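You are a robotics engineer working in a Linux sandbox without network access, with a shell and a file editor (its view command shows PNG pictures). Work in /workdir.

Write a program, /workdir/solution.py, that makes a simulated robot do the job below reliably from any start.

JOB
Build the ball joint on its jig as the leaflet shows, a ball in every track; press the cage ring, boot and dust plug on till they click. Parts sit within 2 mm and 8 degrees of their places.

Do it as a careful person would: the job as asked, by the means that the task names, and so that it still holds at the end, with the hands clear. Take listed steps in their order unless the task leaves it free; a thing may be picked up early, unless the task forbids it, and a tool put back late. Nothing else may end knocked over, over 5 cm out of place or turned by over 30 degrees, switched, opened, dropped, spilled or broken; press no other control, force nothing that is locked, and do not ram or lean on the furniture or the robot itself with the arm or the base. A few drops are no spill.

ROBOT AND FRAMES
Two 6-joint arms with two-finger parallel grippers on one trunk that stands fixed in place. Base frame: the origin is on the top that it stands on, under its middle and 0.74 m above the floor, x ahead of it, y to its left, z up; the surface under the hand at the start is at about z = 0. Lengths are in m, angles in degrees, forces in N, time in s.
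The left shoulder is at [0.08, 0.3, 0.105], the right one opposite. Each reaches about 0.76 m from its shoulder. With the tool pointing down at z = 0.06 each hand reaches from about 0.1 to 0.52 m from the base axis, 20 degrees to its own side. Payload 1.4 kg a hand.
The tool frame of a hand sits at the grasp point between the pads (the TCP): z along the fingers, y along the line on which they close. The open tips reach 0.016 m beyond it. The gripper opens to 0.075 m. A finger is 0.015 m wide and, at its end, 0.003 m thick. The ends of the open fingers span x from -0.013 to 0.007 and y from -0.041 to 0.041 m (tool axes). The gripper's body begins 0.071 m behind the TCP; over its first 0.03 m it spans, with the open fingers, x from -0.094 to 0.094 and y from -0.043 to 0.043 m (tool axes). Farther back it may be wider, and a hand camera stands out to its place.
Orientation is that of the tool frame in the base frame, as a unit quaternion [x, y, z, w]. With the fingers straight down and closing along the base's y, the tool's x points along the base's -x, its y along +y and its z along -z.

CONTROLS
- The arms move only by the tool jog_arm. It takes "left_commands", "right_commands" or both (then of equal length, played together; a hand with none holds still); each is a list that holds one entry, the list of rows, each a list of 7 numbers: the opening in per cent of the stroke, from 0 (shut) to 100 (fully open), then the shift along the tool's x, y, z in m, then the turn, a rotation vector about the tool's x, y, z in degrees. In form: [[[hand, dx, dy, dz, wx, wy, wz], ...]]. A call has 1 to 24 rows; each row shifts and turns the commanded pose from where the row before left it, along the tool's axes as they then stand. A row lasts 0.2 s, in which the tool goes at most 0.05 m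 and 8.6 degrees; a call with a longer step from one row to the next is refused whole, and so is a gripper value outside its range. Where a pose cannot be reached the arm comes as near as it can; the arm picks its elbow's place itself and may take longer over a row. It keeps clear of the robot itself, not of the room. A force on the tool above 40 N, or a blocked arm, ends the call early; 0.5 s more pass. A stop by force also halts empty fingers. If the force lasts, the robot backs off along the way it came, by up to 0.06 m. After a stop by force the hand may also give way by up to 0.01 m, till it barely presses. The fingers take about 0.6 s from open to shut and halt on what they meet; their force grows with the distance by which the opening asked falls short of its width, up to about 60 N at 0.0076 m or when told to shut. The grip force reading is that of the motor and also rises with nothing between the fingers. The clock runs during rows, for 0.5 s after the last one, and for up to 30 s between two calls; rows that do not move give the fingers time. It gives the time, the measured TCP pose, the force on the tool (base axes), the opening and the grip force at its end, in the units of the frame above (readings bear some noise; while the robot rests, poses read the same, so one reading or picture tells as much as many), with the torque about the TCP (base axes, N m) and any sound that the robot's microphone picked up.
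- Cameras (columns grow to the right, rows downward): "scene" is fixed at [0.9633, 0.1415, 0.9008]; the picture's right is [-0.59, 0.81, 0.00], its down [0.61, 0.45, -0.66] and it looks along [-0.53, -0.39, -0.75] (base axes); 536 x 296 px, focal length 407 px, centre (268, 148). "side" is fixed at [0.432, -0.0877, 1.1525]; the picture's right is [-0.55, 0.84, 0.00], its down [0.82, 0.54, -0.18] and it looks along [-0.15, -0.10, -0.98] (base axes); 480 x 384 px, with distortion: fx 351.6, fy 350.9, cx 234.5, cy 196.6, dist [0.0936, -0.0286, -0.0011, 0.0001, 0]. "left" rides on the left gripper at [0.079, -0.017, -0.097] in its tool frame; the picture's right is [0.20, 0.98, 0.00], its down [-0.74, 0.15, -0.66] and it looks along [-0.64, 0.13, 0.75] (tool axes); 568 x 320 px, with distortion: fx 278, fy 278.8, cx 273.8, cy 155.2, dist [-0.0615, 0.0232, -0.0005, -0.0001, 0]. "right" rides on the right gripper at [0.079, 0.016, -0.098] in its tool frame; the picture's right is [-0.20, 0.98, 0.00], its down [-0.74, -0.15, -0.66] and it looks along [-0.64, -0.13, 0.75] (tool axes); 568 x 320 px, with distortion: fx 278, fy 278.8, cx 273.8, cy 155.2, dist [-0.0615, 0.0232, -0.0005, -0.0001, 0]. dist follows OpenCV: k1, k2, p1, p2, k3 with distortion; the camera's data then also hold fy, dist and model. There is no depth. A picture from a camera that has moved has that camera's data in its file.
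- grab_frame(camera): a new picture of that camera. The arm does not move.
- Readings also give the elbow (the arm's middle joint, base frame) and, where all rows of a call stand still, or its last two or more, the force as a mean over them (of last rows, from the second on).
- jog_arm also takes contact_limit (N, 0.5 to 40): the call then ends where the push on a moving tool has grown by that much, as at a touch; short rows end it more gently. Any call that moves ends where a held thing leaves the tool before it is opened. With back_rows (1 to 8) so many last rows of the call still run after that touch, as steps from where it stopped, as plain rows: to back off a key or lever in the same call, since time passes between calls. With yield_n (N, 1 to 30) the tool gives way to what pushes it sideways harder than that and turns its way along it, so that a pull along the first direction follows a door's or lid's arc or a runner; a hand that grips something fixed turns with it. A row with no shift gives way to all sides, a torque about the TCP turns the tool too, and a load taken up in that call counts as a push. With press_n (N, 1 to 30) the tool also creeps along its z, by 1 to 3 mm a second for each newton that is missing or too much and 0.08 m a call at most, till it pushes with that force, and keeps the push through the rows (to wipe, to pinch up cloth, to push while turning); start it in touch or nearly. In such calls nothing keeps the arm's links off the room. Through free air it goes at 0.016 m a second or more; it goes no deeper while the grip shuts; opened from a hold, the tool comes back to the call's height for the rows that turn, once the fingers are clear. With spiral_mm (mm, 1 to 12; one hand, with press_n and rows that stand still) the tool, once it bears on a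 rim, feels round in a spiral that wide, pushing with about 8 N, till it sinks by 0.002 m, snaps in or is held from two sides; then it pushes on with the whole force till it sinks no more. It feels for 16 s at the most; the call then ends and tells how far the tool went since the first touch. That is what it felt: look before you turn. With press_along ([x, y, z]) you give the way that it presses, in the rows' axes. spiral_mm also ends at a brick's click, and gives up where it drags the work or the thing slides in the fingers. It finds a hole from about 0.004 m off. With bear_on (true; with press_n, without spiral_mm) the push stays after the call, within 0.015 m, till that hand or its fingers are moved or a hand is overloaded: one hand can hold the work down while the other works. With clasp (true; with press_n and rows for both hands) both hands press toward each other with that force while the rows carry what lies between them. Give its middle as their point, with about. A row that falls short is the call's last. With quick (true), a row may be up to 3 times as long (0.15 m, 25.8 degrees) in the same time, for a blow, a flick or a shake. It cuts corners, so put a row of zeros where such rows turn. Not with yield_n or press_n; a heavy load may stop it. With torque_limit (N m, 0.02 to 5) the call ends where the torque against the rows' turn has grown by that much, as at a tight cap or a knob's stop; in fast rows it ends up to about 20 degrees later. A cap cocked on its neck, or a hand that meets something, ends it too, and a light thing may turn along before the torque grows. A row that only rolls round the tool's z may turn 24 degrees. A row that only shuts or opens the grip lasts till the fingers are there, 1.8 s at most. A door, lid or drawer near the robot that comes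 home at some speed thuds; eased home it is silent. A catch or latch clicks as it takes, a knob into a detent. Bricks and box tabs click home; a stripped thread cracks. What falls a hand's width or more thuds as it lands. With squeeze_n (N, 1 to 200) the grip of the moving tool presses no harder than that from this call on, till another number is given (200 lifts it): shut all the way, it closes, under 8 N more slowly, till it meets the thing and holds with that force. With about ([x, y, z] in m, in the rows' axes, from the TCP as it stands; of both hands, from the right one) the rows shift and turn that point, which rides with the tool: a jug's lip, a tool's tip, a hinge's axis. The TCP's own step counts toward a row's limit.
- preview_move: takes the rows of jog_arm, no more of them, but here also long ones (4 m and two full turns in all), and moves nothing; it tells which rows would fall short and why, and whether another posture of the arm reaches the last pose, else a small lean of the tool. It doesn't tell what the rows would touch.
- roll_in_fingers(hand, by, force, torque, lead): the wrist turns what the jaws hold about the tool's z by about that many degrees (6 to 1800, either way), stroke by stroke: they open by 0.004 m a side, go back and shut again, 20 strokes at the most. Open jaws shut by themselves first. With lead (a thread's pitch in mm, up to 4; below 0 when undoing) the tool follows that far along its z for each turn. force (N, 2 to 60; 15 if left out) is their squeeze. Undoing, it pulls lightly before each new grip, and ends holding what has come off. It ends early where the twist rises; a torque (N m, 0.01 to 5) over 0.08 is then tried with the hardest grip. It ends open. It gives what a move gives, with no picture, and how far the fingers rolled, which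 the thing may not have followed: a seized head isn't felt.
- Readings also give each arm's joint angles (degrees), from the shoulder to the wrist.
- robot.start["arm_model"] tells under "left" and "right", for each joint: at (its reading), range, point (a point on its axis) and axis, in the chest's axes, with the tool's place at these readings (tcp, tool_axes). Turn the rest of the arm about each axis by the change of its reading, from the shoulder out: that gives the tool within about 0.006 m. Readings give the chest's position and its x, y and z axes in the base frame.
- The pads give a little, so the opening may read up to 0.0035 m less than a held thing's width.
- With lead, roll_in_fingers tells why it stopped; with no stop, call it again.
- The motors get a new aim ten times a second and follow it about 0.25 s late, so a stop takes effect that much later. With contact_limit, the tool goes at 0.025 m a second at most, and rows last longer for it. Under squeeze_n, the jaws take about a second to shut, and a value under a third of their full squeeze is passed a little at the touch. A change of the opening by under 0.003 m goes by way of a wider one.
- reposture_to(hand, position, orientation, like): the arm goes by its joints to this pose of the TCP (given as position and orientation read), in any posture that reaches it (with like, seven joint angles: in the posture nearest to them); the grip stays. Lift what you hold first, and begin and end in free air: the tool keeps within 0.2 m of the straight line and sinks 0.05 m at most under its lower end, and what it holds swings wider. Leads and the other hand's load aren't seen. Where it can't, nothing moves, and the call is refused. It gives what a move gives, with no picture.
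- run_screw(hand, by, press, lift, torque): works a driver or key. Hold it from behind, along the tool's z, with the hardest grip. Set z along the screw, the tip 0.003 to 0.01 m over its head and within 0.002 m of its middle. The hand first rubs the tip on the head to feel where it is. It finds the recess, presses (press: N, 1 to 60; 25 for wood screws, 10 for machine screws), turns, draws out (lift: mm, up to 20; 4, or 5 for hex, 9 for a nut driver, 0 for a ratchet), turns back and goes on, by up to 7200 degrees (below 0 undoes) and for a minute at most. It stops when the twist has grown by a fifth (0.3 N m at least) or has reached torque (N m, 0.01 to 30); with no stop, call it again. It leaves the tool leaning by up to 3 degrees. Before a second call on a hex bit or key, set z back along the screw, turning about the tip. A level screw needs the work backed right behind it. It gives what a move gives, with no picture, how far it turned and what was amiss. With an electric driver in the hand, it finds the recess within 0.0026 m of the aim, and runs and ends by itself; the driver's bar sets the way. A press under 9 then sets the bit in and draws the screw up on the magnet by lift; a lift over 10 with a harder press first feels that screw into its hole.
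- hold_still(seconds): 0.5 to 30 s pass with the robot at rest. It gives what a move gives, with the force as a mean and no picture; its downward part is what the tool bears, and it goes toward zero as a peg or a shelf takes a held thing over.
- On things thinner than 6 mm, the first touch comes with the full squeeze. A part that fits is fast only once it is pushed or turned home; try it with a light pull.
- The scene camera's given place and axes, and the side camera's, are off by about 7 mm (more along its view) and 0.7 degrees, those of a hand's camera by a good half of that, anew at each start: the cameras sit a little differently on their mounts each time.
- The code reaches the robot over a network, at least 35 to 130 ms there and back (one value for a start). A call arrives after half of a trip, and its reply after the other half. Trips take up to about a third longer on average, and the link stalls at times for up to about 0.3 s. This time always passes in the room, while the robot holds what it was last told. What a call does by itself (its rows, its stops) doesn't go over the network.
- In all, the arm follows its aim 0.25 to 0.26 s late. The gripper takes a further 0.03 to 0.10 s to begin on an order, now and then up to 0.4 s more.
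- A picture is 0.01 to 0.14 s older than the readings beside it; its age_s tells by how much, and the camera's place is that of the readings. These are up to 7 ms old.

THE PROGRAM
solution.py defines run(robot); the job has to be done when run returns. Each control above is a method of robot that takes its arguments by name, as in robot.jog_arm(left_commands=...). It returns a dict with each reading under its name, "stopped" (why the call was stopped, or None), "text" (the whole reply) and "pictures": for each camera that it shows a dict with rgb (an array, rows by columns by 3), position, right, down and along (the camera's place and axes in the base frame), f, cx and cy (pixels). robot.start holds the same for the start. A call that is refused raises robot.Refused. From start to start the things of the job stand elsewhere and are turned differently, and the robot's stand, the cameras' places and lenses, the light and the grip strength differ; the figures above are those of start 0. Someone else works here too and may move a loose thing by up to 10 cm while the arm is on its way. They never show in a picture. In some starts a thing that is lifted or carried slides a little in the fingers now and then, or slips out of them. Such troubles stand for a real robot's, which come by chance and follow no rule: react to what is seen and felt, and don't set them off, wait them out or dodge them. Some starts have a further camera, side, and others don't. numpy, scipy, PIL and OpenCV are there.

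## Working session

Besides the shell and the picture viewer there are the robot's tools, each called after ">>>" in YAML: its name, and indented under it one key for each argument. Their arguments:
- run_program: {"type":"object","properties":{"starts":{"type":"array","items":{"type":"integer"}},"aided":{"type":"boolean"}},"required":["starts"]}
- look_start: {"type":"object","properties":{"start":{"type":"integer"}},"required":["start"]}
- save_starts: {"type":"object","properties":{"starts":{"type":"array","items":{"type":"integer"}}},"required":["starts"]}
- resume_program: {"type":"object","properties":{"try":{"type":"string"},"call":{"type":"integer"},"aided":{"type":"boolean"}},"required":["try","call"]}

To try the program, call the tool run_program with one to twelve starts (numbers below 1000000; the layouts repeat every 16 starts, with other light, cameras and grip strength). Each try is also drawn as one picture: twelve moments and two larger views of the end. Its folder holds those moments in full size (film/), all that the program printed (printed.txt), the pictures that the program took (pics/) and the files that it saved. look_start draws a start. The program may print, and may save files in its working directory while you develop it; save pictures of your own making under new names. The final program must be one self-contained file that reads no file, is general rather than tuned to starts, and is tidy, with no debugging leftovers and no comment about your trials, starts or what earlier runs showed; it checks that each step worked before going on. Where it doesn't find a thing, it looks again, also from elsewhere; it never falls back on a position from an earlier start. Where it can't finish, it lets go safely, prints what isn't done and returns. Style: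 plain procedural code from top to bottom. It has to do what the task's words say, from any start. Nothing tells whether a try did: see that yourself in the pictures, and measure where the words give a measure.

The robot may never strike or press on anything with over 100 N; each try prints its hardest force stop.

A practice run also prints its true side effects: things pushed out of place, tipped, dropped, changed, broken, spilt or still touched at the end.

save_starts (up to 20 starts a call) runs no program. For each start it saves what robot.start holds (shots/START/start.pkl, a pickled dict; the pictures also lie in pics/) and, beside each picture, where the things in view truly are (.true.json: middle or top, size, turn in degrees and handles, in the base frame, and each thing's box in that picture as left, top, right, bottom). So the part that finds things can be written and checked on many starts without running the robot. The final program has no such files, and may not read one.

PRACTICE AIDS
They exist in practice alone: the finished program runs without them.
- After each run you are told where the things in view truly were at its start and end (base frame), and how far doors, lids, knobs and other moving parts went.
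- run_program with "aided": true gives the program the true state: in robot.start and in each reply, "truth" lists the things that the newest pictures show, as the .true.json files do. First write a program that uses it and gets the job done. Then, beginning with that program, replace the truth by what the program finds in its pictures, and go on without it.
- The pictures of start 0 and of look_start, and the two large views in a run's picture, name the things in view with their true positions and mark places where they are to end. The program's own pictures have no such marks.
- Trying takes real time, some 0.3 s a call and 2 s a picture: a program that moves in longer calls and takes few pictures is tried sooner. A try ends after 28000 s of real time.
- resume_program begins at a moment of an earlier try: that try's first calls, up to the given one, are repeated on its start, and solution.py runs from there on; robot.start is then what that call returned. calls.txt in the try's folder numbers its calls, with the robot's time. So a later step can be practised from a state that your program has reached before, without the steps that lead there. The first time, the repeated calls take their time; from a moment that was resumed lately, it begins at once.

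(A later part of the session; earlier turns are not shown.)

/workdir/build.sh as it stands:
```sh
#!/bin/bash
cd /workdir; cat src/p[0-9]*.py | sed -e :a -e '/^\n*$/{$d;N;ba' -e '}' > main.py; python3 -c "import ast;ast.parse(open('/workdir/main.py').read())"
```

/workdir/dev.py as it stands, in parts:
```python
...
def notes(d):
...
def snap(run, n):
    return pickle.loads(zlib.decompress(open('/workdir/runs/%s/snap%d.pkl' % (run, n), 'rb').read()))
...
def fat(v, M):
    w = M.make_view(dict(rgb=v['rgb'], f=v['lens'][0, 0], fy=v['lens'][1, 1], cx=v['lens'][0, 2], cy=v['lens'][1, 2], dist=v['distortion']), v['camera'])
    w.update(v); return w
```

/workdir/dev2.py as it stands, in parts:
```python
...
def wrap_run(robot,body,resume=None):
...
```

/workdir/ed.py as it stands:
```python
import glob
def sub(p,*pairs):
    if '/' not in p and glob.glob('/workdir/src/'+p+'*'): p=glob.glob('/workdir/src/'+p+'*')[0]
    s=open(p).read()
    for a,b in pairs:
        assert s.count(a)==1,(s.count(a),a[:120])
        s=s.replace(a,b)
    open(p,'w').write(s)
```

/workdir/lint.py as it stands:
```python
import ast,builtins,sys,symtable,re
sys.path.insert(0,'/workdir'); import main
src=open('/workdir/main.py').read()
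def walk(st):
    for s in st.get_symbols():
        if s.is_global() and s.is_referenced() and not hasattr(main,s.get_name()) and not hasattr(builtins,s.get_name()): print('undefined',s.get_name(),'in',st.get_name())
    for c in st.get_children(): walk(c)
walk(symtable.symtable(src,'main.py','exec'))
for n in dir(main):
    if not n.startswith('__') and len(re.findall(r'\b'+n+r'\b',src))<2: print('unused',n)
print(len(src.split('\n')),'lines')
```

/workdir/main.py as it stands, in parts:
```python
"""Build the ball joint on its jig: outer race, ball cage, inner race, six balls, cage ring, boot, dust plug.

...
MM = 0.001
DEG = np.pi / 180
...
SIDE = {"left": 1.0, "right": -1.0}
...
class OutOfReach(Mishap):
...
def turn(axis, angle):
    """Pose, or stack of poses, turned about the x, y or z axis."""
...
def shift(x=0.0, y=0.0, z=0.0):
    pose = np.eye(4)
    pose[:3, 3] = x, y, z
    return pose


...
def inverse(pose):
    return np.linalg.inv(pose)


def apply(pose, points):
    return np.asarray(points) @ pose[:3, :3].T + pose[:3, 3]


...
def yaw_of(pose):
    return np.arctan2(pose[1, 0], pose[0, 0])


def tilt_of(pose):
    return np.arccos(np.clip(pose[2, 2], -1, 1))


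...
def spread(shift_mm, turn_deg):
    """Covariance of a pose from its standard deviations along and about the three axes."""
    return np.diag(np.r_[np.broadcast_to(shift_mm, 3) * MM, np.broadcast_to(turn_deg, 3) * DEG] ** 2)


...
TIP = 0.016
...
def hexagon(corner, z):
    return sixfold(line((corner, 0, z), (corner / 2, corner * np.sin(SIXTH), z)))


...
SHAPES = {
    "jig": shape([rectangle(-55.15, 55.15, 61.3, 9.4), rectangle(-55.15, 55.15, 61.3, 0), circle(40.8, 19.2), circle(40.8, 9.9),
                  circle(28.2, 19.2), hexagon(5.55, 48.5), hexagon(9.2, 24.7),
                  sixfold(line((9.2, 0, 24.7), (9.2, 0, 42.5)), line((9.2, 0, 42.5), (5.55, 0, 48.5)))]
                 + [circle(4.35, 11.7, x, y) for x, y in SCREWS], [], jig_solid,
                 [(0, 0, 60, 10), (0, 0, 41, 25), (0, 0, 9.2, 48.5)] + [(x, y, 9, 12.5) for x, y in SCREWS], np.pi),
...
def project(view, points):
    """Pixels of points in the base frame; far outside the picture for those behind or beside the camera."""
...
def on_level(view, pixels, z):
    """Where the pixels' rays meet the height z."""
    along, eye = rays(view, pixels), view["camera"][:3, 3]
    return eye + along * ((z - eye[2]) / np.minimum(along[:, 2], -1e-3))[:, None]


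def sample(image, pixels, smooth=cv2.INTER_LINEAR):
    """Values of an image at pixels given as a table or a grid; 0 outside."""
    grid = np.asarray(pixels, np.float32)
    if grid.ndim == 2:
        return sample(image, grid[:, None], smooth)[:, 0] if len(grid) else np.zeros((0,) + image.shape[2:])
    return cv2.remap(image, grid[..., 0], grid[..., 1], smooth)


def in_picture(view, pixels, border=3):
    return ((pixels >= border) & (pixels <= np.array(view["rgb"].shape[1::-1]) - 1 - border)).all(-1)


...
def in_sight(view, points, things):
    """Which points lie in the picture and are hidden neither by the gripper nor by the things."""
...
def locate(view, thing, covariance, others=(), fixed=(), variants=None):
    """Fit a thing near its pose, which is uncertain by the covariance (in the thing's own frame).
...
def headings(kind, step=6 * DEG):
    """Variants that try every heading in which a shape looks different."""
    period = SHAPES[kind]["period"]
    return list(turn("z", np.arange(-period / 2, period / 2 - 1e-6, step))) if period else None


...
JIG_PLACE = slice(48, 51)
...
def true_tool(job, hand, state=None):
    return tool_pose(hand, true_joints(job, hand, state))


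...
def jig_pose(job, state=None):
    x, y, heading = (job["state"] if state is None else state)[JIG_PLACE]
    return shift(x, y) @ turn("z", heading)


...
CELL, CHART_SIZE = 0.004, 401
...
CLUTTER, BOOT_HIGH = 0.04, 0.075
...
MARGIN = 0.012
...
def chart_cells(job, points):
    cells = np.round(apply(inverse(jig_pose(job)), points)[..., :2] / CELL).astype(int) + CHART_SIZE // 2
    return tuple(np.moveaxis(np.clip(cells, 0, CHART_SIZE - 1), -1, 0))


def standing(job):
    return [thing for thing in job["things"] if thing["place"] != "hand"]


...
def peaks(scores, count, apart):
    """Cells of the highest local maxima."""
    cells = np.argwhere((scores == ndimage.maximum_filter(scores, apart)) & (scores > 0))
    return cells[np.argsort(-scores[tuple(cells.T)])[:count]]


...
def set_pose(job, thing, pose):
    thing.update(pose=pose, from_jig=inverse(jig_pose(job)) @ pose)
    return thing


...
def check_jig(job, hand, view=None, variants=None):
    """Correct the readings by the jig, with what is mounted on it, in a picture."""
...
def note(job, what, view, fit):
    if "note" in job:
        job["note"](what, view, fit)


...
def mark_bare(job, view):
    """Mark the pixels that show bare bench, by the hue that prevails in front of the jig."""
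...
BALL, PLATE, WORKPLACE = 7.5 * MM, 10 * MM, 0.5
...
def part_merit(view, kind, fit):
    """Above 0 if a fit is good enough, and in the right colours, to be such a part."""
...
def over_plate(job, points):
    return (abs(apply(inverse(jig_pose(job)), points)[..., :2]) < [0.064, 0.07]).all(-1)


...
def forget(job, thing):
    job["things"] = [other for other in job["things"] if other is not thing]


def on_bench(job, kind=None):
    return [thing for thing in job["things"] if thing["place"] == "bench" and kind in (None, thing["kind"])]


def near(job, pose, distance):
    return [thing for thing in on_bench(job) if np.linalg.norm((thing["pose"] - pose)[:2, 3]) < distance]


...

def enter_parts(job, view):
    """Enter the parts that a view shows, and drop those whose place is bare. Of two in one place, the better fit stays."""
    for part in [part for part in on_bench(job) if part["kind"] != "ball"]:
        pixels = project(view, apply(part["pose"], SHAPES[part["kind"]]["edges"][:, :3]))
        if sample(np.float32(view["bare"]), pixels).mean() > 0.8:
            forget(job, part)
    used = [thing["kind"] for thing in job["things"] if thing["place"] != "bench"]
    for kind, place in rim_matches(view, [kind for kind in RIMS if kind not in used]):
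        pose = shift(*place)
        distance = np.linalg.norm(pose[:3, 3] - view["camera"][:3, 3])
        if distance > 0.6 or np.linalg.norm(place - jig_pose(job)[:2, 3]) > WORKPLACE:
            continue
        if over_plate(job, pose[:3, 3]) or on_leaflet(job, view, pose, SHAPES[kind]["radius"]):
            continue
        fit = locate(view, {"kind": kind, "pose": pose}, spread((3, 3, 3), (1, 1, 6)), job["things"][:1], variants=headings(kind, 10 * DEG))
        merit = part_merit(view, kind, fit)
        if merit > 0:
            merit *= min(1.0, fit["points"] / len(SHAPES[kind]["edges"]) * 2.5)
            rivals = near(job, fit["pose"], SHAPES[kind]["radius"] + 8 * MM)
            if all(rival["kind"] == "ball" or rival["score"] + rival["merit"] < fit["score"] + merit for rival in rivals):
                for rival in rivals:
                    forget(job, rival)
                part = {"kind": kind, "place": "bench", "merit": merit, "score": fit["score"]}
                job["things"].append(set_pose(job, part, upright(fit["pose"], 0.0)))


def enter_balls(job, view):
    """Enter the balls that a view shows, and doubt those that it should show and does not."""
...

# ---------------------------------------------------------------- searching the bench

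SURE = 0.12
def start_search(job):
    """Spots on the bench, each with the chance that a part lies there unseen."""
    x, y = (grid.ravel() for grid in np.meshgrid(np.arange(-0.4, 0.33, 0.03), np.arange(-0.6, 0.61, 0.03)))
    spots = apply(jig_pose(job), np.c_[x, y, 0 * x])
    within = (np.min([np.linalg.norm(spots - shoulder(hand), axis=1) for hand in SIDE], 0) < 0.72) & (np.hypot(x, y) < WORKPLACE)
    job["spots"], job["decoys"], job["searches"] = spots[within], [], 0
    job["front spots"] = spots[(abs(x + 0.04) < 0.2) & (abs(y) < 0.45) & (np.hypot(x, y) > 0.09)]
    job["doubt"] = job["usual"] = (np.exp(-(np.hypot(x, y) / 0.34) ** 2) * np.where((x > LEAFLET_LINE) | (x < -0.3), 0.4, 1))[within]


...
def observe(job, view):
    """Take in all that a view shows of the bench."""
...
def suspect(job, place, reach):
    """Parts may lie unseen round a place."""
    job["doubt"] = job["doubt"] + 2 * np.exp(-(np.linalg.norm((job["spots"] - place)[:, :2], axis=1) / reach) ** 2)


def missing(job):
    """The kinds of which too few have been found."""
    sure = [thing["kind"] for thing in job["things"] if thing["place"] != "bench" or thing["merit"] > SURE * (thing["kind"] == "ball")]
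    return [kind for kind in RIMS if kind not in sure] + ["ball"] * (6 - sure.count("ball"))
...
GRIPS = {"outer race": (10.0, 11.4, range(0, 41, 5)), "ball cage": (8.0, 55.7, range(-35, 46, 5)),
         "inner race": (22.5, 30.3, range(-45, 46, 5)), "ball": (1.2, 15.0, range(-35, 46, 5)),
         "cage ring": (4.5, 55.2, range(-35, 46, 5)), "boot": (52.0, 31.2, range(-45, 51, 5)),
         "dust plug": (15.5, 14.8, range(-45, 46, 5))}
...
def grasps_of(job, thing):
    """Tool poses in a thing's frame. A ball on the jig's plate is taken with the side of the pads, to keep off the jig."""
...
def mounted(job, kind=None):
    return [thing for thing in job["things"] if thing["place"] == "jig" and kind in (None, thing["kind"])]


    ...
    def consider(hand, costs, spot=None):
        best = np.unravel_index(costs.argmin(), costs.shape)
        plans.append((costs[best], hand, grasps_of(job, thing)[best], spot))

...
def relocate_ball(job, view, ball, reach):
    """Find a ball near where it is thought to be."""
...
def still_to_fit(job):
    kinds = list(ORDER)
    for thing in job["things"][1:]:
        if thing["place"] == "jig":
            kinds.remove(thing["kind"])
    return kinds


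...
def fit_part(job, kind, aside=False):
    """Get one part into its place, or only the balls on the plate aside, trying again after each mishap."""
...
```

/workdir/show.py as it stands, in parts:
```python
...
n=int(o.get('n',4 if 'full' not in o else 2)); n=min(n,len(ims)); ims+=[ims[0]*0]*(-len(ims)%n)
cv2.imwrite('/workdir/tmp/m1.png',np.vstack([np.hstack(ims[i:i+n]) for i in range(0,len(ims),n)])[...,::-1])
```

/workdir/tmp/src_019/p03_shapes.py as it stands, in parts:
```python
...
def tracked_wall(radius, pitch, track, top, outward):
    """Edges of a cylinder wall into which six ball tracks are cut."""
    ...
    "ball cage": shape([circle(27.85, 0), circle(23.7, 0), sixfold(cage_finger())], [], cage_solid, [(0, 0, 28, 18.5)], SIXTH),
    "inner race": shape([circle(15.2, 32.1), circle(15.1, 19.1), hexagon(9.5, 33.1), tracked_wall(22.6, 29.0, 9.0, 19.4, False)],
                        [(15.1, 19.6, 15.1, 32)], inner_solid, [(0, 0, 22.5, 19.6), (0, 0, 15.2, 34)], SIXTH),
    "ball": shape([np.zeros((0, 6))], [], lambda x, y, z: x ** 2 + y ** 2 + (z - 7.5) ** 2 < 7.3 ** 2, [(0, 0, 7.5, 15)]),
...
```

```bash
cd /workdir && cat src/p05*.py
```

```text
# ---------------------------------------------------------------- correcting the arms' readings
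#
# One Kalman filter holds, for each arm, the error of each joint reading (a lasting offset, a passing
# one and the play) and the error of its camera's mount, and besides these the jig's place.

MOUNTS = {"left": (78.56, -16.32, -97.38, -34.35, -27.97, 74.69), "right": (78.65, 16.21, -98.46, -29.52, -36.22, 96.81)}
FIRST_ERROR = {"left": 0, "right": 24}
JIG_PLACE = slice(48, 51)
OFFSET_SPREAD = np.array([1.0, 1.0, 1.2, 2.5, 2.5, 3.5]) * DEG
PASSING_SPREAD = np.array([0.13, 0.15, 0.17, 0.25, 0.35, 0.2]) * DEG
PLAY = np.array([0.04, 0.03, 0.03, 0.08, 0.1, 0.03]) * DEG


def errors_of(hand, group):
    """Where an arm's offsets (0), passing offsets (1), play (2) or mount error (3) lie in the filter's state."""
    return slice(FIRST_ERROR[hand] + 6 * group, FIRST_ERROR[hand] + 6 * group + 6)


def start_filter(job):
    job["state"] = np.r_[np.tile(np.r_[np.zeros(12), PLAY, np.zeros(6)], 2), np.zeros(3)]
    arm = np.r_[OFFSET_SPREAD, PASSING_SPREAD, np.full(6, 0.08 * DEG), np.full(3, 4 * MM), np.full(3, 0.25 * DEG)]
    job["covariance"] = np.diag(np.r_[arm, arm, 15 * MM, 15 * MM, 3 * DEG] ** 2)


def joint_errors(job, hand, state=None, slack=None):
    state = job["state"] if state is None else state
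    slack = job[hand]["slack"] if slack is None else slack
    return state[errors_of(hand, 0)] + state[errors_of(hand, 1)] - state[errors_of(hand, 2)] * slack


def true_joints(job, hand, state=None):
    return job[hand]["joints"] + joint_errors(job, hand, state)


def true_tool(job, hand, state=None):
    return tool_pose(hand, true_joints(job, hand, state))


def mount(job, hand, state=None):
    """The camera's pose in the tool frame."""
    error = (job["state"] if state is None else state)[errors_of(hand, 3)]
    return step_to_pose(np.array(MOUNTS[hand]) * np.r_[[MM] * 3, [DEG] * 3] + np.r_[error[:3], 0, 0, 0]) @ step_to_pose(np.r_[0, 0, 0, error[3:]])


def jig_pose(job, state=None):
    x, y, heading = (job["state"] if state is None else state)[JIG_PLACE]
    return shift(x, y) @ turn("z", heading)


def let_drift(job, hand, travel):
    """The passing offsets are forgotten as the joints travel."""
    kept = np.exp(-(travel + 0.3 * travel.max()) / (25 * DEG))
    scale = np.ones(len(job["state"]))
    scale[errors_of(hand, 1)] = kept
    job["state"] = job["state"] * scale
    job["covariance"] = job["covariance"] * np.outer(scale, scale)
    job["covariance"][errors_of(hand, 1), errors_of(hand, 1)] += np.diag((1 - kept ** 2) * PASSING_SPREAD ** 2)


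def state_slopes(relative, state):
    """Change of a pose, given as a function of the filter's state, with that state."""
    back = inverse(relative(state))
    return np.array([pose_to_step(back @ relative(state + step)) for step in np.eye(len(state)) * 1e-6]).T * 1e6


def seen_by(job, hand, placed):
    """A thing's pose in the camera's frame as a function of the state; placed gives it in the base frame."""
    return lambda state: inverse(true_tool(job, hand, state) @ mount(job, hand, state)) @ placed(state)


def uncertainty(job, relative):
    slopes = state_slopes(relative, job["state"])
    return slopes @ job["covariance"] @ slopes.T


def learn(job, view, fit, relative, floor):
    """Take a fit into the filter; floor is the covariance of what no picture can tell better."""
    measured = inverse(view["camera"]) @ fit["pose"]
    soften = np.linalg.inv(np.eye(6) + fit["information"] @ floor)
    information, pull = soften @ fit["information"], soften @ fit["pull"]
    before, state, stiffness = job["state"], job["state"], np.linalg.inv(job["covariance"])
    for _ in range(3):
        slopes = state_slopes(relative, state)
        miss = pose_to_step(inverse(measured) @ relative(state))
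        total = stiffness + slopes.T @ information @ slopes
        state = state + np.linalg.solve(total, slopes.T @ (pull - information @ miss) - stiffness @ (state - before))
    job["state"], job["covariance"] = state, np.linalg.inv(total)
    place_view(job, view)


def place_view(job, view):
    """Give a hand camera's view, taken in the arm's present posture, its best known pose."""
    view["joints"], view["tool"] = true_joints(job, view["hand"]), true_tool(job, view["hand"])
    view["camera"] = view["tool"] @ mount(job, view["hand"])


def look(job, hand):
    """A new view from a hand's camera."""
    reply = job["robot"].grab_frame(camera=hand)
    job["heard"] += str(reply.get("heard") or "")
    view = make_view(reply["pictures"][hand], np.eye(4))
    view.update(hand=hand, opening=job[hand]["opening"])
    place_view(job, view)
    view["fingers"] = finger_mask(view)
    return view


def learn_mount(job, hand):
    """Find where the camera truly sits from the open fingers in its picture."""
    view = look(job, hand)
    tool, edges, best = view["tool"], finger_edges(hand, view["opening"]), (-1.0, None)
    for depth in np.arange(-12, 13, 3) * MM:
        pose = shift(*(view["camera"][:3, 2] * depth)) @ tool
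        merit = agreement_map(view, pose, edges, 36)
        row, column = np.unravel_index(merit.argmax(), merit.shape)
        aside = view["camera"][:3, :2] @ [column - 36, row - 36] * (0.112 + depth) / view["lens"][0, 0]
        if merit.max() > best[0]:
            best = merit.max(), shift(*aside) @ pose

    def relative(state):
        return inverse(mount(job, hand, state))
    pose, information, pull = refine(view, best[1], edges, tool, uncertainty(job, relative), (5, 4, 3, 2, 1.5, 1.5))
    if agreement(view, pose, edges) < 0.5:
        return False
    learn(job, view, {"pose": pose, "information": information, "pull": pull}, relative, spread(0.15, 0.1))
    return True
```

```bash
cd /workdir && cat > t_fall0.py <<'EOF'
import dev,main as M,numpy as np,cv2
from main import *
N=dev.notes('026_start127'); ims=[]
J=shift(.330,-.017)@turn('z',np.pi/2)
for i,(what,v,fit) in enumerate(N):
    if i<76 or not what.startswith('observe'): continue
    T=[t for t in v['truth'] if t['name']=='inner race']
    p=apply(v['jig']@inverse(J),[.487,-.020,.023]); px=project(v,p)
    if T and i<80: print(T[0])
    if in_picture(v,px,10) and len(ims)<18:
        im=cv2.getRectSubPix((255*(v['rgb']/255.)**.7).astype('uint8'),(90,90),tuple(map(float,px))); im=cv2.resize(im,(270,270),interpolation=cv2.INTER_CUBIC)[::-1,::-1].copy()
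        cv2.putText(im,'%d %.2f'%(i,np.linalg.norm(p-v['camera'][:3,3])),(3,14),0,.5,(255,255,0),1); ims.append(im)
ims+=[ims[0]*0]*(-len(ims)%6)
cv2.imwrite('tmp/m1.png',np.vstack([np.hstack(ims[i:i+6]) for i in range(0,len(ims),6)])[...,::-1])
EOF
python3 t_fall0.py
```

```text
{'name': 'inner race', 'centre': [0.487, -0.02, 0.023], 'size': [0.044, 0.046, 0.034], 'yaw': -166.0, 'tilt': 90, 'foot_top_z': [-0.008, 0.054]}
{'name': 'inner race', 'centre': [0.487, -0.02, 0.023], 'size': [0.044, 0.046, 0.034], 'yaw': -166.0, 'tilt': 90, 'foot_top_z': [-0.008, 0.054]}
{'name': 'inner race', 'centre': [0.487, -0.02, 0.023], 'size': [0.044, 0.046, 0.034], 'yaw': -166.0, 'tilt': 90, 'foot_top_z': [-0.008, 0.054]}
```

View /workdir/tmp/m1.png

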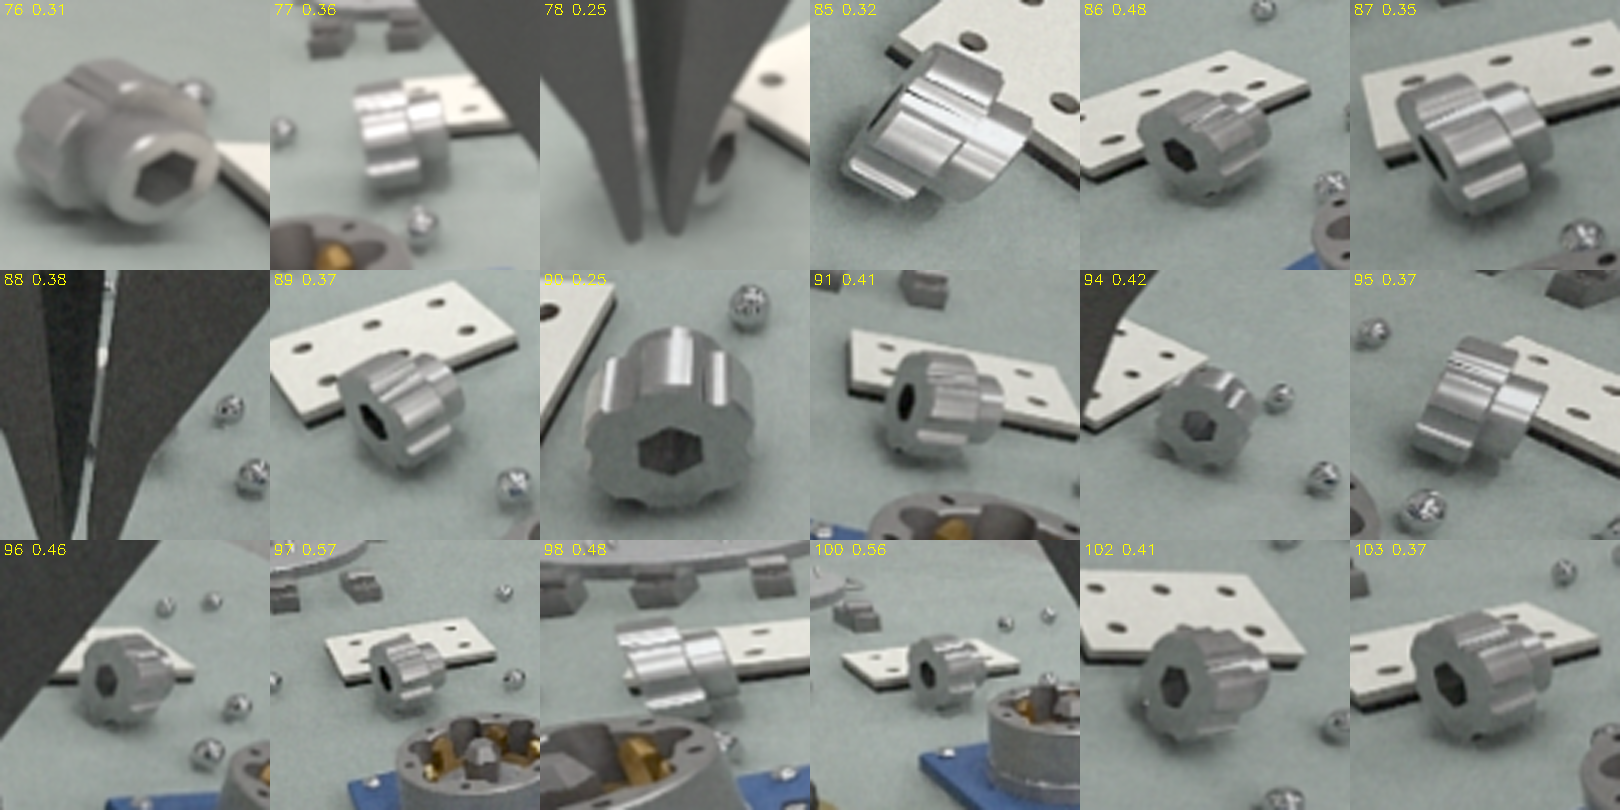

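```bash
cd /workdir
cat > t_fall1.py <<'EOF'
import dev,main as M,numpy as np,cv2,time,sys
from main import *
SHAPES['inner race']['edges']=np.vstack([SHAPES['inner race']['edges'],hexagon(9.5,-0.3)])
LYING={"inner race":(90,118),"boot":(112,),"dust plug":(66,115)}
def attitudes(kind):
    leans=[turn("z",a)@turn("y",tilt*DEG)@turn("z",-a*(tilt<50)) for tilt in (0,15,30,45)+LYING.get(kind,()) for a in np.linspace(0,2*np.pi,min(tilt//3+1,24),endpoint=False)]
    return [lean@heading@shift(z=-SHAPES[kind]["height"]/2) for lean in leans for heading in headings(kind,15*DEG) or [np.eye(4)]]
def dropped(job,kind,pose):
    points=apply(pose,SHAPES[kind]["edges"][:,:3]*MM); ground=np.zeros(len(points))
    for thing in mounted(job):
        x,y,radius,top=SHAPES[thing["kind"]]["hull"].T
        local=apply(inverse(thing["pose"]),points)
        ground=np.maximum(ground,((np.hypot(local[:,:1]-x,local[:,1:2]-y)<radius)*(top+thing["pose"][2,3])).max(1))
    return shift(z=(ground-points[:,2]).max())@pose
def strange_pixels(job,view,place,radius):
    x,y=np.meshgrid(*[np.arange(-0.2,0.2,CELL)]*2)
    grid=np.dstack([place[0]+x,place[1]+y,np.full(x.shape,PLATE+MM)]); pixels=project(view,grid)
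    strange=sample(np.float32(~view["bare"]&(view["hues"][...,1]<0.4)),pixels)
    strange*=in_sight(view,grid.reshape(-1,3),[t for t in standing(job) if t['kind']!='ball']).reshape(x.shape)
    strange*=np.where(job["chart"]["bare"][chart_cells(job,grid)]|over_plate(job,grid),1,0.5)
    share=cv2.GaussianBlur(strange,(0,0),radius/CELL/1.5)*np.exp(-(np.hypot(x,y)/0.25)**2)
    return [pixels[tuple(cell)] for cell in peaks(share-0.15,3,9)]
if __name__=='__main__':
  N=dev.notes('026_start127'); ims=[]; job=dev.snap('026_start127',191)
  J=shift(.330,-.017)@turn('z',np.pi/2); kind='inner race'
  for i,(what,v,fit) in enumerate(N):
    if i<76 or not what.startswith('observe') or i>103: continue
    W=v['jig']@inverse(J); p=apply(W,[.487,-.020,.023]); 
    if not in_picture(v,project(v,p),10): continue
    job['state'][JIG_PLACE]=*v['jig'][:2,3],yaw_of(v['jig']); job['things']=v['things']; job[v['hand']]['bench samples']=[v['bench']]*50
    v=dev.fat(v,M); mark_bare(job,v); t=time.time(); out=[]
    for px in strange_pixels(job,v,apply(W,[.469,.022,0]),SHAPES[kind]['radius']):
        guess=shift(*on_level(v,px,0.02)[0]); 
        variants=[inverse(guess)@dropped(job,kind,guess@a) for a in attitudes(kind)]
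        fit=locate(v,{'kind':kind,'pose':guess},spread(7,6),mounted(job),variants=variants)
        if fit: out.append('%.2f/%.2f n%d d%s c%.0f t%.0f h%.0f'%(fit['score'],part_merit(v,kind,fit),fit['points'],np.round((apply(fit['pose'],[0,0,.017])-p)/MM),np.linalg.norm(guess[:3,3]-p)/MM,tilt_of(fit['pose'])/DEG,np.arctan2(*(inverse(W)@fit['pose'])[1::-1,2])/DEG))
    print(i,'%.1fs'%(time.time()-t),' | '.join(out))
EOF
python3 t_fall1.py
```

```text
76 3.5s 0.49/0.09 n193 d[-2. -1. -5.] c5 t91 h-75 | 0.38/-0.02 n192 d[-35. 192. -10.] c187 t15 h85 | 0.32/-0.08 n136 d[-151.  -65.   16.] c165 t115 h135
77 3.6s 0.28/-0.12 n177 d[-32. -11.   6.] c25 t25 h30 | 0.43/0.03 n117 d[-172.  103.   12.] c196 t111 h79 | 0.34/-0.06 n178 d[115.  21. -13.] c145 t15 h-16
78 3.5s 0.40/-1.00 n172 d[-138.  100.    5.] c159 t28 h105 | 0.36/-0.04 n136 d[ 42. -23.   8.] c39 t111 h68 | 0.40/0.00 n186 d[-89. 229. -20.] c232 t22 h88
85 3.7s 0.50/0.10 n168 d[-3.  0.  1.] c6 t90 h-76 | 0.18/-0.22 n184 d[-161.  -52.   42.] c162 t94 h85 | 0.05/-0.35 n112 d[-40.  90.   1.] c104 t49 h43
86 3.5s 0.50/0.10 n163 d[-2.  1.  0.] c14 t90 h-77 | 0.16/-0.24 n128 d[-63. -33.  13.] c58 t117 h-19 | 0.29/-0.11 n81 d[-181.  122.    8.] c206 t120 h111
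87 3.5s 0.52/0.12 n163 d[-5. -0.  1.] c11 t90 h-76 | 0.35/-0.05 n170 d[165.  69.   4.] c155 t19 h22 | 0.20/-0.20 n121 d[13. 76. 10.] c72 t26 h9
88 2.9s 0.52/0.12 n49 d[40. 62. 22.] c84 t58 h109 | 0.35/-0.05 n153 d[-70. -10. -18.] c76 t52 h0 | 0.19/-0.21 n97 d[-13. -37. -22.] c40 t94 h-71
89 3.3s 0.52/0.12 n162 d[-2. -2.  2.] c7 t90 h-77 | 0.17/-0.23 n147 d[-74. 135. -10.] c146 t119 h26 | 0.14/-0.26 n145 d[-5. 58. 25.] c79 t90 h-92
90 3.4s 0.60/0.20 n151 d[ 1. -0. -0.] c16 t89 h-75 | 0.28/-0.12 n133 d[-72.   3.  -5.] c58 t124 h-97 | 0.25/-0.15 n212 d[-142. -129.    2.] c175 t47 h50
91 3.0s 0.53/0.13 n161 d[-3. -1.  1.] c16 t90 h-77 | 0.39/-0.01 n186 d[156.  20.  10.] c142 t16 h-8 | 0.36/-0.04 n168 d[157.  50.   8.] c154 t17 h-3
94 2.9s 0.48/0.08 n141 d[ 2. -2. -6.] c18 t90 h-79 | 0.48/0.08 n141 d[ 1.  1. -4.] c29 t90 h-79 | 0.23/-0.17 n135 d[-71.  -6. -22.] c67 t117 h-80
95 3.1s 0.53/0.13 n189 d[-5. -3.  1.] c13 t90 h-76 | 0.11/-0.29 n138 d[ 27.  55. -13.] c60 t87 h16 | 0.29/-0.11 n129 d[133. -12.  -2.] c145 t17 h1
96 3.0s 0.42/0.02 n147 d[-5.  5.  1.] c29 t90 h-75 | 0.20/-0.20 n118 d[-67.  -8.  -4.] c56 t92 h-65 | 0.30/-0.10 n129 d[109. -58.  -0.] c122 t20 h-59
97 2.9s 0.43/0.03 n161 d[-6. -3.  4.] c13 t89 h-76 | 0.13/-0.27 n143 d[-14.  60.  10.] c78 t87 h-3 | 0.33/-1.00 n191 d[-178.  123.   -4.] c211 t30 h29
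98 3.2s 0.46/0.06 n185 d[-23. -11.   5.] c26 t14 h5 | 0.39/-0.01 n192 d[133.  36. -22.] c122 t9 h40 | 0.39/-0.01 n156 d[151.  85.   7.] c148 t14 h-10
100 2.9s 0.41/0.01 n162 d[-10.  -1.   5.] c27 t92 h-77 | 0.39/-0.01 n178 d[ 35. 126. -18.] c124 t17 h-2 | 0.28/-0.12 n175 d[ 10. 116. -12.] c96 t19 h-17
102 3.2s 0.54/0.14 n159 d[ 0.  1. -3.] c24 t90 h-76 | 0.33/-1.00 n189 d[-192.  150.   12.] c248 t117 h159 | 0.35/-1.00 n161 d[-127.   43.   12.] c134 t49 h-0
103 3.3s 0.53/0.13 n160 d[-1. -2.  1.] c12 t90 h-77 | 0.66/0.26 n45 d[-61. -56. -23.] c69 t22 h7 | 0.36/-0.04 n153 d[136.  81.  -3.] c156 t16 h-41
```

```bash
cd /workdir && cp -r src tmp/src_028 && cat > tmp/e2.py <<'EOF'
from ed import sub
sub('p03',
('''hexagon(9.5, 33.1), tracked_wall(22.6, 29.0, 9.0, 19.4, False)],
                        [(15.1, 19.6, 15.1, 32)]''','''hexagon(9.5, 33.1), hexagon(9.5, 0), tracked_wall(22.6, 29.0, 9.0, 19.4, False)],
                        [(15.1, 19.6, 15.1, 32)]'''))
sub('p09',
('''# ---------------------------------------------------------------- searching the bench
''','''# ---------------------------------------------------------------- spotting a part that has fallen
#
# It may lean on something, or lie on its side at one of these tilts (degrees).

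LYING = {"inner race": (90, 118), "boot": (112,), "dust plug": (66, 115)}


def attitudes(kind):
    """Poses, about its middle, in which a fallen part may have come to rest."""
    leans = [turn("z", a) @ turn("y", tilt * DEG) for tilt in (0, 15, 30, 45) + LYING.get(kind, ())
             for a in np.linspace(0, 2 * np.pi, min(tilt // 3 + 1, 24), endpoint=False)]
    return [lean @ heading @ shift(z=-SHAPES[kind]["height"] / 2) for lean in leans for heading in headings(kind, 15 * DEG) or [np.eye(4)]]


def edge_points(kind, pose):
    return apply(pose, SHAPES[kind]["edges"][:, :3] * MM)


def dropped(job, kind, pose):
    """The pose, raised or lowered till the part rests on the bench or on the work."""
    points, ground = edge_points(kind, pose), 0.0
    for thing in mounted(job):
        x, y, radius, top = SHAPES[thing["kind"]]["hull"].T
        local = apply(inverse(thing["pose"]), points)
        under = np.hypot(local[:, :1] - x, local[:, 1:2] - y) < radius
        ground = np.maximum(ground, (under * (top + thing["pose"][2, 3])).max(1))
    return shift(z=(ground - points[:, 2]).max()) @ pose


def strange_pixels(job, view, place, radius):
    """Where, near a place, a view shows something of that size that is neither bench nor plate nor a known part."""
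    x, y = np.meshgrid(*[np.arange(-0.25, 0.25, CELL)] * 2)
    grid = np.dstack([place[0] + x, place[1] + y, np.full(x.shape, PLATE + MM)])
    pixels, known = project(view, grid), [thing for thing in standing(job) if thing["kind"] != "ball"]
    strange = sample(np.float32(~view["bare"] & (view["hues"][..., 1] < 0.4)), pixels)
    strange *= in_sight(view, grid.reshape(-1, 3), known).reshape(x.shape)
    strange *= np.where(job["chart"]["bare"][chart_cells(job, grid)] | over_plate(job, grid), 1, 0.5)
    share = cv2.GaussianBlur(strange, (0, 0), radius / CELL / 1.5) * np.exp(-(np.hypot(x, y) / 0.25) ** 2)
    return [pixels[tuple(cell)] for cell in peaks(share - 0.1, 3, 9)]


def enter_fallen(job, view, lost):
    """Look for a lost part in any attitude. It is entered once two views agree on it."""
    kind, part = lost["kind"], {"kind": lost["kind"], "place": "bench", "merit": 0.2}
    for from_jig in lost["glimpses"]:
        fit = locate(view, dict(part, pose=jig_pose(job) @ from_jig), spread(3, 3), mounted(job))
        note(job, "perched " + kind, view, fit)
        if part_merit(view, kind, fit) > 0 and fit["points"] > 0.2 * len(SHAPES[kind]["edges"]):
            for ball in near(job, fit["pose"] @ shift(z=SHAPES[kind]["height"] / 2), SHAPES[kind]["radius"] + 8 * MM):
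                if ball["kind"] == "ball":
                    forget(job, ball)
            job["things"].append(set_pose(job, dict(part, score=fit["score"]), fit["pose"]))
            return
    for pixel in strange_pixels(job, view, (jig_pose(job) @ lost["from_jig"])[:3, 3], SHAPES[kind]["radius"]):
        guess = shift(*on_level(view, pixel, PLATE + SHAPES[kind]["height"] / 2)[0])
        variants = [inverse(guess) @ dropped(job, kind, guess @ attitude) for attitude in attitudes(kind)]
        fit = locate(view, dict(part, pose=guess), spread(7, 6), mounted(job), variants=variants)
        note(job, "fallen " + kind, view, fit)
        if part_merit(view, kind, fit) > 0 and fit["points"] > 0.2 * len(SHAPES[kind]["edges"]):
            lost["glimpses"].append(inverse(jig_pose(job)) @ fit["pose"])
            suspect(job, fit["pose"][:3, 3], 0.05)


def lose(job, thing, reach):
    """A thing is not where it was thought to be; it may lie anywhere within about that reach."""
    forget(job, thing)
    suspect(job, thing["pose"][:3, 3], reach)
    if thing["kind"] != "ball":
        job["lost"] = {"kind": thing["kind"], "from_jig": inverse(jig_pose(job)) @ thing["pose"], "glimpses": []}


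# ---------------------------------------------------------------- searching the bench
'''),
('''    job["spots"], job["decoys"], job["searches"] = spots[within], [], 0
''','''    job.update(spots=spots[within], decoys=[], searches=0, lost=None)
'''),
('''    enter_parts(job, view)
    enter_balls(job, view)
''','''    enter_parts(job, view)
    if job["lost"] is not None and job["lost"]["kind"] in missing(job):
        enter_fallen(job, view, job["lost"])
    enter_balls(job, view)
'''),
('''        pixels = project(view, apply(part["pose"], SHAPES[part["kind"]]["edges"][:, :3]))
''','''        pixels = project(view, apply(part["pose"], SHAPES[part["kind"]]["edges"][:, :3]))  # CHECK
'''))
EOF
grep -n "def shape" -A6 src/p03_shapes.py; grep -n '\["edges"\]' src/*.py
```

```text
102:def shape(edges, walls, solid, hull, period=0.0):
103-    hull = np.array(hull, float) * MM
104-    return {"edges": np.vstack(edges), "walls": walls, "solid": solid, "hull": hull, "period": period,
105-            "radius": (np.hypot(hull[:, 0], hull[:, 1]) + hull[:, 2]).max(), "height": hull[:, 3].max()}
106-
107-
108-SCREWS = [(x, y) for x in (-44.9, 44.9) for y in (-50.9, 50.9)]
src/p03_shapes.py:137:    edges = [SHAPES[kind]["edges"]]
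src/p09_survey.py:72:    green, blue, light = sample(view["hues"], project(view, apply(fit["pose"], fit["edges"][:, :3]))).T
src/p09_survey.py:176:        pixels = project(view, apply(part["pose"], SHAPES[part["kind"]]["edges"][:, :3]))
src/p09_survey.py:190:            merit *= min(1.0, fit["points"] / len(SHAPES[kind]["edges"]) * 2.5)
```

```bash
cd /workdir && python3 - <<'EOF'
s=open('tmp/e2.py').read()
i=s.index("""('''        pixels = project(view, apply(part["pose"]""")
s=s[:i]+'''(\'\'\'    """Enter the parts that a view shows, and drop those whose place is bare. Of two in one place, the better fit stays."""
    for part in [part for part in on_bench(job) if part["kind"] != "ball"]:
        pixels = project(view, apply(part["pose"], SHAPES[part["kind"]]["edges"][:, :3]))
        if sample(np.float32(view["bare"]), pixels).mean() > 0.8:
            forget(job, part)
\'\'\',\'\'\'    """Enter the parts that a view shows. Of two in one place, the better fit stays."""
\'\'\'))
'''
open('tmp/e2.py','w').write(s)
EOF
PYTHONPATH=. python3 tmp/e2.py && cat > tmp/e3.py <<'EOF'
from ed import sub
sub('p10',
('''def grasps(kind):
    """Tool poses in a part's frame: (families, headings, 4, 4). A family differs only by the part's symmetry."""
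    height, _, pitches = GRIPS[kind]
''','''def is_lying(thing):
    return thing["kind"] in LYING and tilt_of(thing["pose"]) > 55 * DEG


def grasps(kind, lying=False):
    """Tool poses in a part's frame: (families, headings, 4, 4). A family differs only by the part's symmetry."""
    height, _, pitches = GRIPS[kind]
    pitches = [-45, -40, *range(40, 90, 5)] if lying else pitches
'''),
('''            back = depth * (np.tan(min(41 * DEG - pitch, 50 * DEG)) - np.tan(pitch)) / 2
''','''            back = max(depth * (np.tan(min(41 * DEG - pitch, 50 * DEG)) - np.tan(pitch)) / 2, -7.0)
'''),
('''    poses = grasps(thing["kind"])
''','''    poses = grasps(thing["kind"], is_lying(thing))
'''),
('''    for hand in SIDE:
        consider(hand, taking[hand] + onward[hand][:, None] + (np.inf if aside else 0))
    if min(plan[0] for plan in plans) > 13 + min(costs.min() for costs in onward.values()):
''','''    for hand in SIDE:
        later = (np.arccos(-grasps_of(job, thing)[..., 2, 2]) / (30 * DEG)) ** 2 if is_lying(thing) else onward[hand][:, None]
        consider(hand, taking[hand] + later + (np.inf if aside else 0))
    if not is_lying(thing) and min(plan[0] for plan in plans) > 13 + min(costs.min() for costs in onward.values()):
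'''))
sub('p11',
('''    perched = over_plate(job, thing["pose"][:3, 3])
    if perched:
        check_jig(job, view["hand"], view)
    if kind == "ball":
        return relocate_ball(job, view, thing, reach)
    variants, lean = headings(kind, 7.5 * DEG) if reach > 8 * MM else None, 3 if perched else 0.7
    fit = locate(view, thing, spread((reach / MM / 2.5, reach / MM / 2.5, 3), (lean, lean, 4)), others, variants=variants)
''','''    perched = over_plate(job, thing["pose"][:3, 3]) or tilt_of(thing["pose"]) > 4 * DEG
    if perched:
        check_jig(job, view["hand"], view)
    if kind == "ball":
        return relocate_ball(job, view, thing, reach)
    variants, doubt = headings(kind, 7.5 * DEG) if reach > 8 * MM else None, reach / MM / 2.5
    fit = locate(view, thing, spread(doubt, 3) if perched else spread((doubt, doubt, 3), (0.7, 0.7, 4)), others, variants=variants)
'''),
('''    lowest = tool[2, 3] - TIP if thing is None else thing["pose"][2, 3]
''','''    lowest = tool[2, 3] - TIP if thing is None else edge_points(thing["kind"], thing["pose"])[:, 2].min(initial=thing["pose"][2, 3])
'''),
('''        forget(job, thing)
        job["decoys"].append(thing["from_jig"])
        observe(job, view)
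        suspect(job, thing["pose"][:3, 3], 0.1)
''','''        job["decoys"].append(thing["from_jig"])
        forget(job, thing)
        observe(job, view)
        lose(job, thing, 0.1)
'''))
sub('p12',
('''def set_down(job, hand, spot=None):
    """Put the held part on a free spot of the bench."""
    thing, here = job[hand]["held"], true_tool(job, hand)[:3, 3]
    kind, over = thing["kind"], CLUTTER + MARGIN
''','''def held_sideways(thing):
    """By how much a part that was picked up lying has to lean when it is set down, for the tool to clear the bench."""
    pitch = np.arctan2(-thing["in_tool"][0, 2], -thing["in_tool"][2, 2])
    return pitch - 40 * DEG if thing["kind"] in LYING and pitch > 53 * DEG else 0.0


def set_down(job, hand, spot=None):
    """Put the held part on a free spot of the bench. One that has to lean rights itself when it is let go."""
    thing, here = job[hand]["held"], true_tool(job, hand)[:3, 3]
    kind, over = thing["kind"], CLUTTER + MARGIN
    if held_sideways(thing):
        righted = shift(z=TIP / 2) @ turn("y", -held_sideways(thing)) @ shift(z=-TIP / 2) @ thing["in_tool"]
        thing["in_tool"] = righted @ shift(z=edge_points(kind, inverse(righted) @ thing["in_tool"])[:, 2].min())
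'''),
('''    if seat is None:
        set_down(job, hand)
''','''    if seat is None or held_sideways(thing):
        set_down(job, hand)
'''),
('''        forget(job, thing)
        suspect(job, thing["pose"][:3, 3], 0.2 if thing["kind"] == "ball" else 0.1)
''','''        lose(job, thing, 0.2 if thing["kind"] == "ball" else 0.1)
'''))
EOF
PYTHONPATH=. python3 tmp/e3.py && ./build.sh && python3 lint.py
cat > solution.py <<'EOF'
import sys; sys.path.insert(0,'/workdir')
from main import *
import dev2
def body(job):
    job['lost']=None
    lose(job,{'kind':'inner race','pose':jig_pose(job)@inverse(shift(.330,-.017)@turn('z',np.pi/2))@shift(.469,.022)},0.1)
    fit_part(job,'inner race'); print('DONE',still_to_fit(job),file=sys.__stdout__)
def run(robot): dev2.wrap_run(robot,body,('026_start127',389))
EOF
```

```text
undefined x in top
undefined y in top
undefined rim in top
2479 lines
```

>>> resume_program:
  try: "026_start127"
  call: 389
  aided: true

```text
start 127: the program ran to its end; ended at 551 s after 53 calls; force stops 0; side effects: none; picture: runs/029_start127/film.png
truly, at the start (base frame, m): outer race middle [0.138, -0.089, 0.013], turned 79.0 degrees; ball cage middle [0.34, -0.249, 0.009], turned -149.0 degrees; inner race middle [0.469, 0.022, 0.017], turned 168.0 degrees; steel ball middle [0.649, -0.136, 0.008], turned -124.0 degrees; steel ball middle [0.479, -0.085, 0.008], turned 93.0 degrees; steel ball middle [0.383, -0.047, 0.018], turned -68.0 degrees; steel ball middle [0.665, -0.185, 0.008], turned -160.0 degrees; steel ball middle [0.429, -0.035, 0.008], turned 26.0 degrees; steel ball middle [0.543, 0.058, 0.008], turned -63.0 degrees; cage ring middle [0.132, 0.053, 0.006], turned -158.0 degrees; rubber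 boot middle [0.345, 0.133, 0.035], turned -161.0 degrees; dust plug middle [0.334, -0.165, 0.015], turned -166.0 degrees; leaflet middle [0.353, 0.347, 0.133], turned -2.0 degrees; ball holder middle [0.565, -0.037, 0.005], turned 0.0 degrees; stepped jaw middle [0.719, -0.033, 0.012], turned 4.0 degrees
truly, at the end (base frame, m): outer race middle [0.33, -0.017, 0.033], turned 60.0 degrees; ball cage middle [0.33, -0.017, 0.034], turned -60.0 degrees; inner race middle [0.33, -0.017, 0.042], turned -60.0 degrees; steel ball middle [0.649, -0.136, 0.008], turned -124.0 degrees; steel ball middle [0.479, -0.085, 0.008], turned 93.0 degrees; steel ball middle [0.308, -0.21, 0.008], turned -136.0 degrees; steel ball middle [0.665, -0.185, 0.008], turned -160.0 degrees; steel ball middle [0.429, -0.035, 0.008], turned 26.0 degrees; steel ball middle [0.543, 0.058, 0.008], turned -63.0 degrees; cage ring middle [0.132, 0.053, 0.006], turned -158.0 degrees; rubber boot middle [0.345, 0.133, 0.035], turned -161.0 degrees; dust plug middle [0.334, -0.165, 0.015], turned -166.0 degrees; leaflet middle [0.353, 0.347, 0.133], turned -2.0 degrees; ball holder middle [0.565, -0.037, 0.005], turned 0.0 degrees; stepped jaw middle [0.719, -0.033, 0.012], turned 4.0 degrees; stepped jaw middle [0.719, 0.027, 0.012], turned -6.0 degrees
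DONE ['ball', 'ball', 'ball', 'ball', 'ball', 'ball', 'cage ring', 'boot', 'dust plug']
```

```bash
cd /workdir; cut -c1-170 runs/029_start127/out.txt | grep -v observe
```

```text
393 #0 fallen inner race 0.21 148 [480.11 -13.48  22.81] y29.0 t118.9 
393 #1 fallen inner race 0.33 192 [485.26 169.33  -3.82] y-30.0 t18.6 
393 #2 fallen inner race 0.30 153 [335.67 -67.57 -19.75] y7.3 t33.3 
397 #4 fallen inner race 0.46 165 [483.61  27.3   27.62] y18.7 t91.2 
397 #5 fallen inner race 0.41 155 [437.91 223.53   8.99] y5.8 t92.7 
397 #6 fallen inner race 0.16 151 [510.99  93.57  38.69] y-0.4 t106.8 
401 #8 perched inner race 0.41 163 [487.1   28.62  28.74] y-6.4 t91.6 TRUE c [487. -20.  23.] d [ 5.17 32.4   5.27] yaw -16.0 tilt 90
406 #10 jig 0.64 458 [336.31   4.87  -2.44] y-25.7 t0.2 
406 #11 inner race 0.64 186 [488.33  26.04  22.67] y24.9 t90.4 TRUE c [487. -20.  23.] d [ 6.57 29.86 -0.44] yaw -16.0 tilt 90
408 #12 jig 0.70 316 [337.71   3.82  -0.12] y-26.0 t0.1 
408 #13 inner race 0.59 168 [487.81  28.21  22.12] y-15.9 t91.7 TRUE c [487. -20.  23.] d [ 6.   32.03 -1.39] yaw -16.0 tilt 90
410 #14 jig 0.65 226 [338.06   3.02  -0.15] y-26.2 t0.2 
410 #15 inner race 0.69 136 [487.55  30.91  22.42] y-11.3 t92.7 TRUE c [488. -19.  23.] d [ 5.19 33.89 -1.38] yaw -16.0 tilt 90
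414     shut on inner race 29.5 tips -16.3 
416 #16 held inner race 0.45 96 [485.9   34.17  33.12] y-18.4 t92.0 TRUE c [487. -14.  32.] d [ 4.2  32.03  0.54] yaw -24.0 tilt 89
423 #17 held inner race 0.69 79 [333.64   3.06  59.22] y-24.7 t4.5 TRUE c [327. -20.  80.] d [ 7.43 22.   -3.83] yaw -27.0 tilt 8
423 #18 jig 0.65 414 [336.11   3.84  -1.51] y-26.1 t0.5 
428 #19 held inner race 0.64 75 [336.87   2.17  53.35] y-27.3 t2.2 TRUE c [330. -19.  72.] d [ 7.24 21.7  -1.66] yaw -28.0 tilt 5
428 #20 jig 0.66 448 [336.42   3.85   0.3 ] y-26.3 t0.4 
428  off [-1.42 -0.25 53.05] -1.2 tilt 2.3 
430 #21 held inner race 0.65 75 [335.86   3.35  52.74] y-26.9 t2.2 TRUE c [330. -17.  72.] d [ 6.51 20.48 -2.27] yaw -27.0 tilt 4
430 #22 jig 0.63 427 [336.72   3.42  -0.02] y-26.2 t0.2 
430  off [ 0.13  0.87 52.73] -0.8 tilt 2.2 
432 #23 held inner race 0.63 75 [337.14   4.34  52.15] y-25.5 t0.6 TRUE c [330. -17.  72.] d [ 7.3  21.28 -2.85] yaw -27.0 tilt 2
432 #24 jig 0.62 413 [337.06   3.73  -0.1 ] y-26.2 t0.2 
432  off [ 0.81 -0.19 52.19] 0.6 tilt 0.6 
434 #25 held inner race 0.63 75 [337.28   3.81  28.14] y-24.8 t2.9 TRUE c [330. -17.  48.] d [ 6.83 21.53 -2.88] yaw -28.0 tilt 1
434 #26 jig 0.61 517 [336.77   3.88  -0.74] y-26.2 t0.1 
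434  down [ 0.05 -0.51 28.8 ] 1.3 tilt 2.9 of 24.0  
438 #27 held inner race 0.62 76 [337.1    4.15  23.96] y-26.1 t0.2 TRUE c [330. -17.  44.] d [ 7.05 21.13 -3.04] yaw -29.0 tilt 2
438 #28 jig 0.59 531 [336.91   4.    -0.94] y-26.3 t0.1 
438  down [ 0.32 -0.23 24.79] 0.1 tilt 0.2 of 24.0  
442 #29 jig 0.51 700 [335.86   3.57  -0.77] y-26.1 t0.1 
442 #30 mounted inner race 0.62 144 [336.41   3.01  23.72] y-26.2 t1.8 TRUE c [330. -17.  42.] d [ 6.27 20.52 -1.28] yaw -30.0 tilt 0
```

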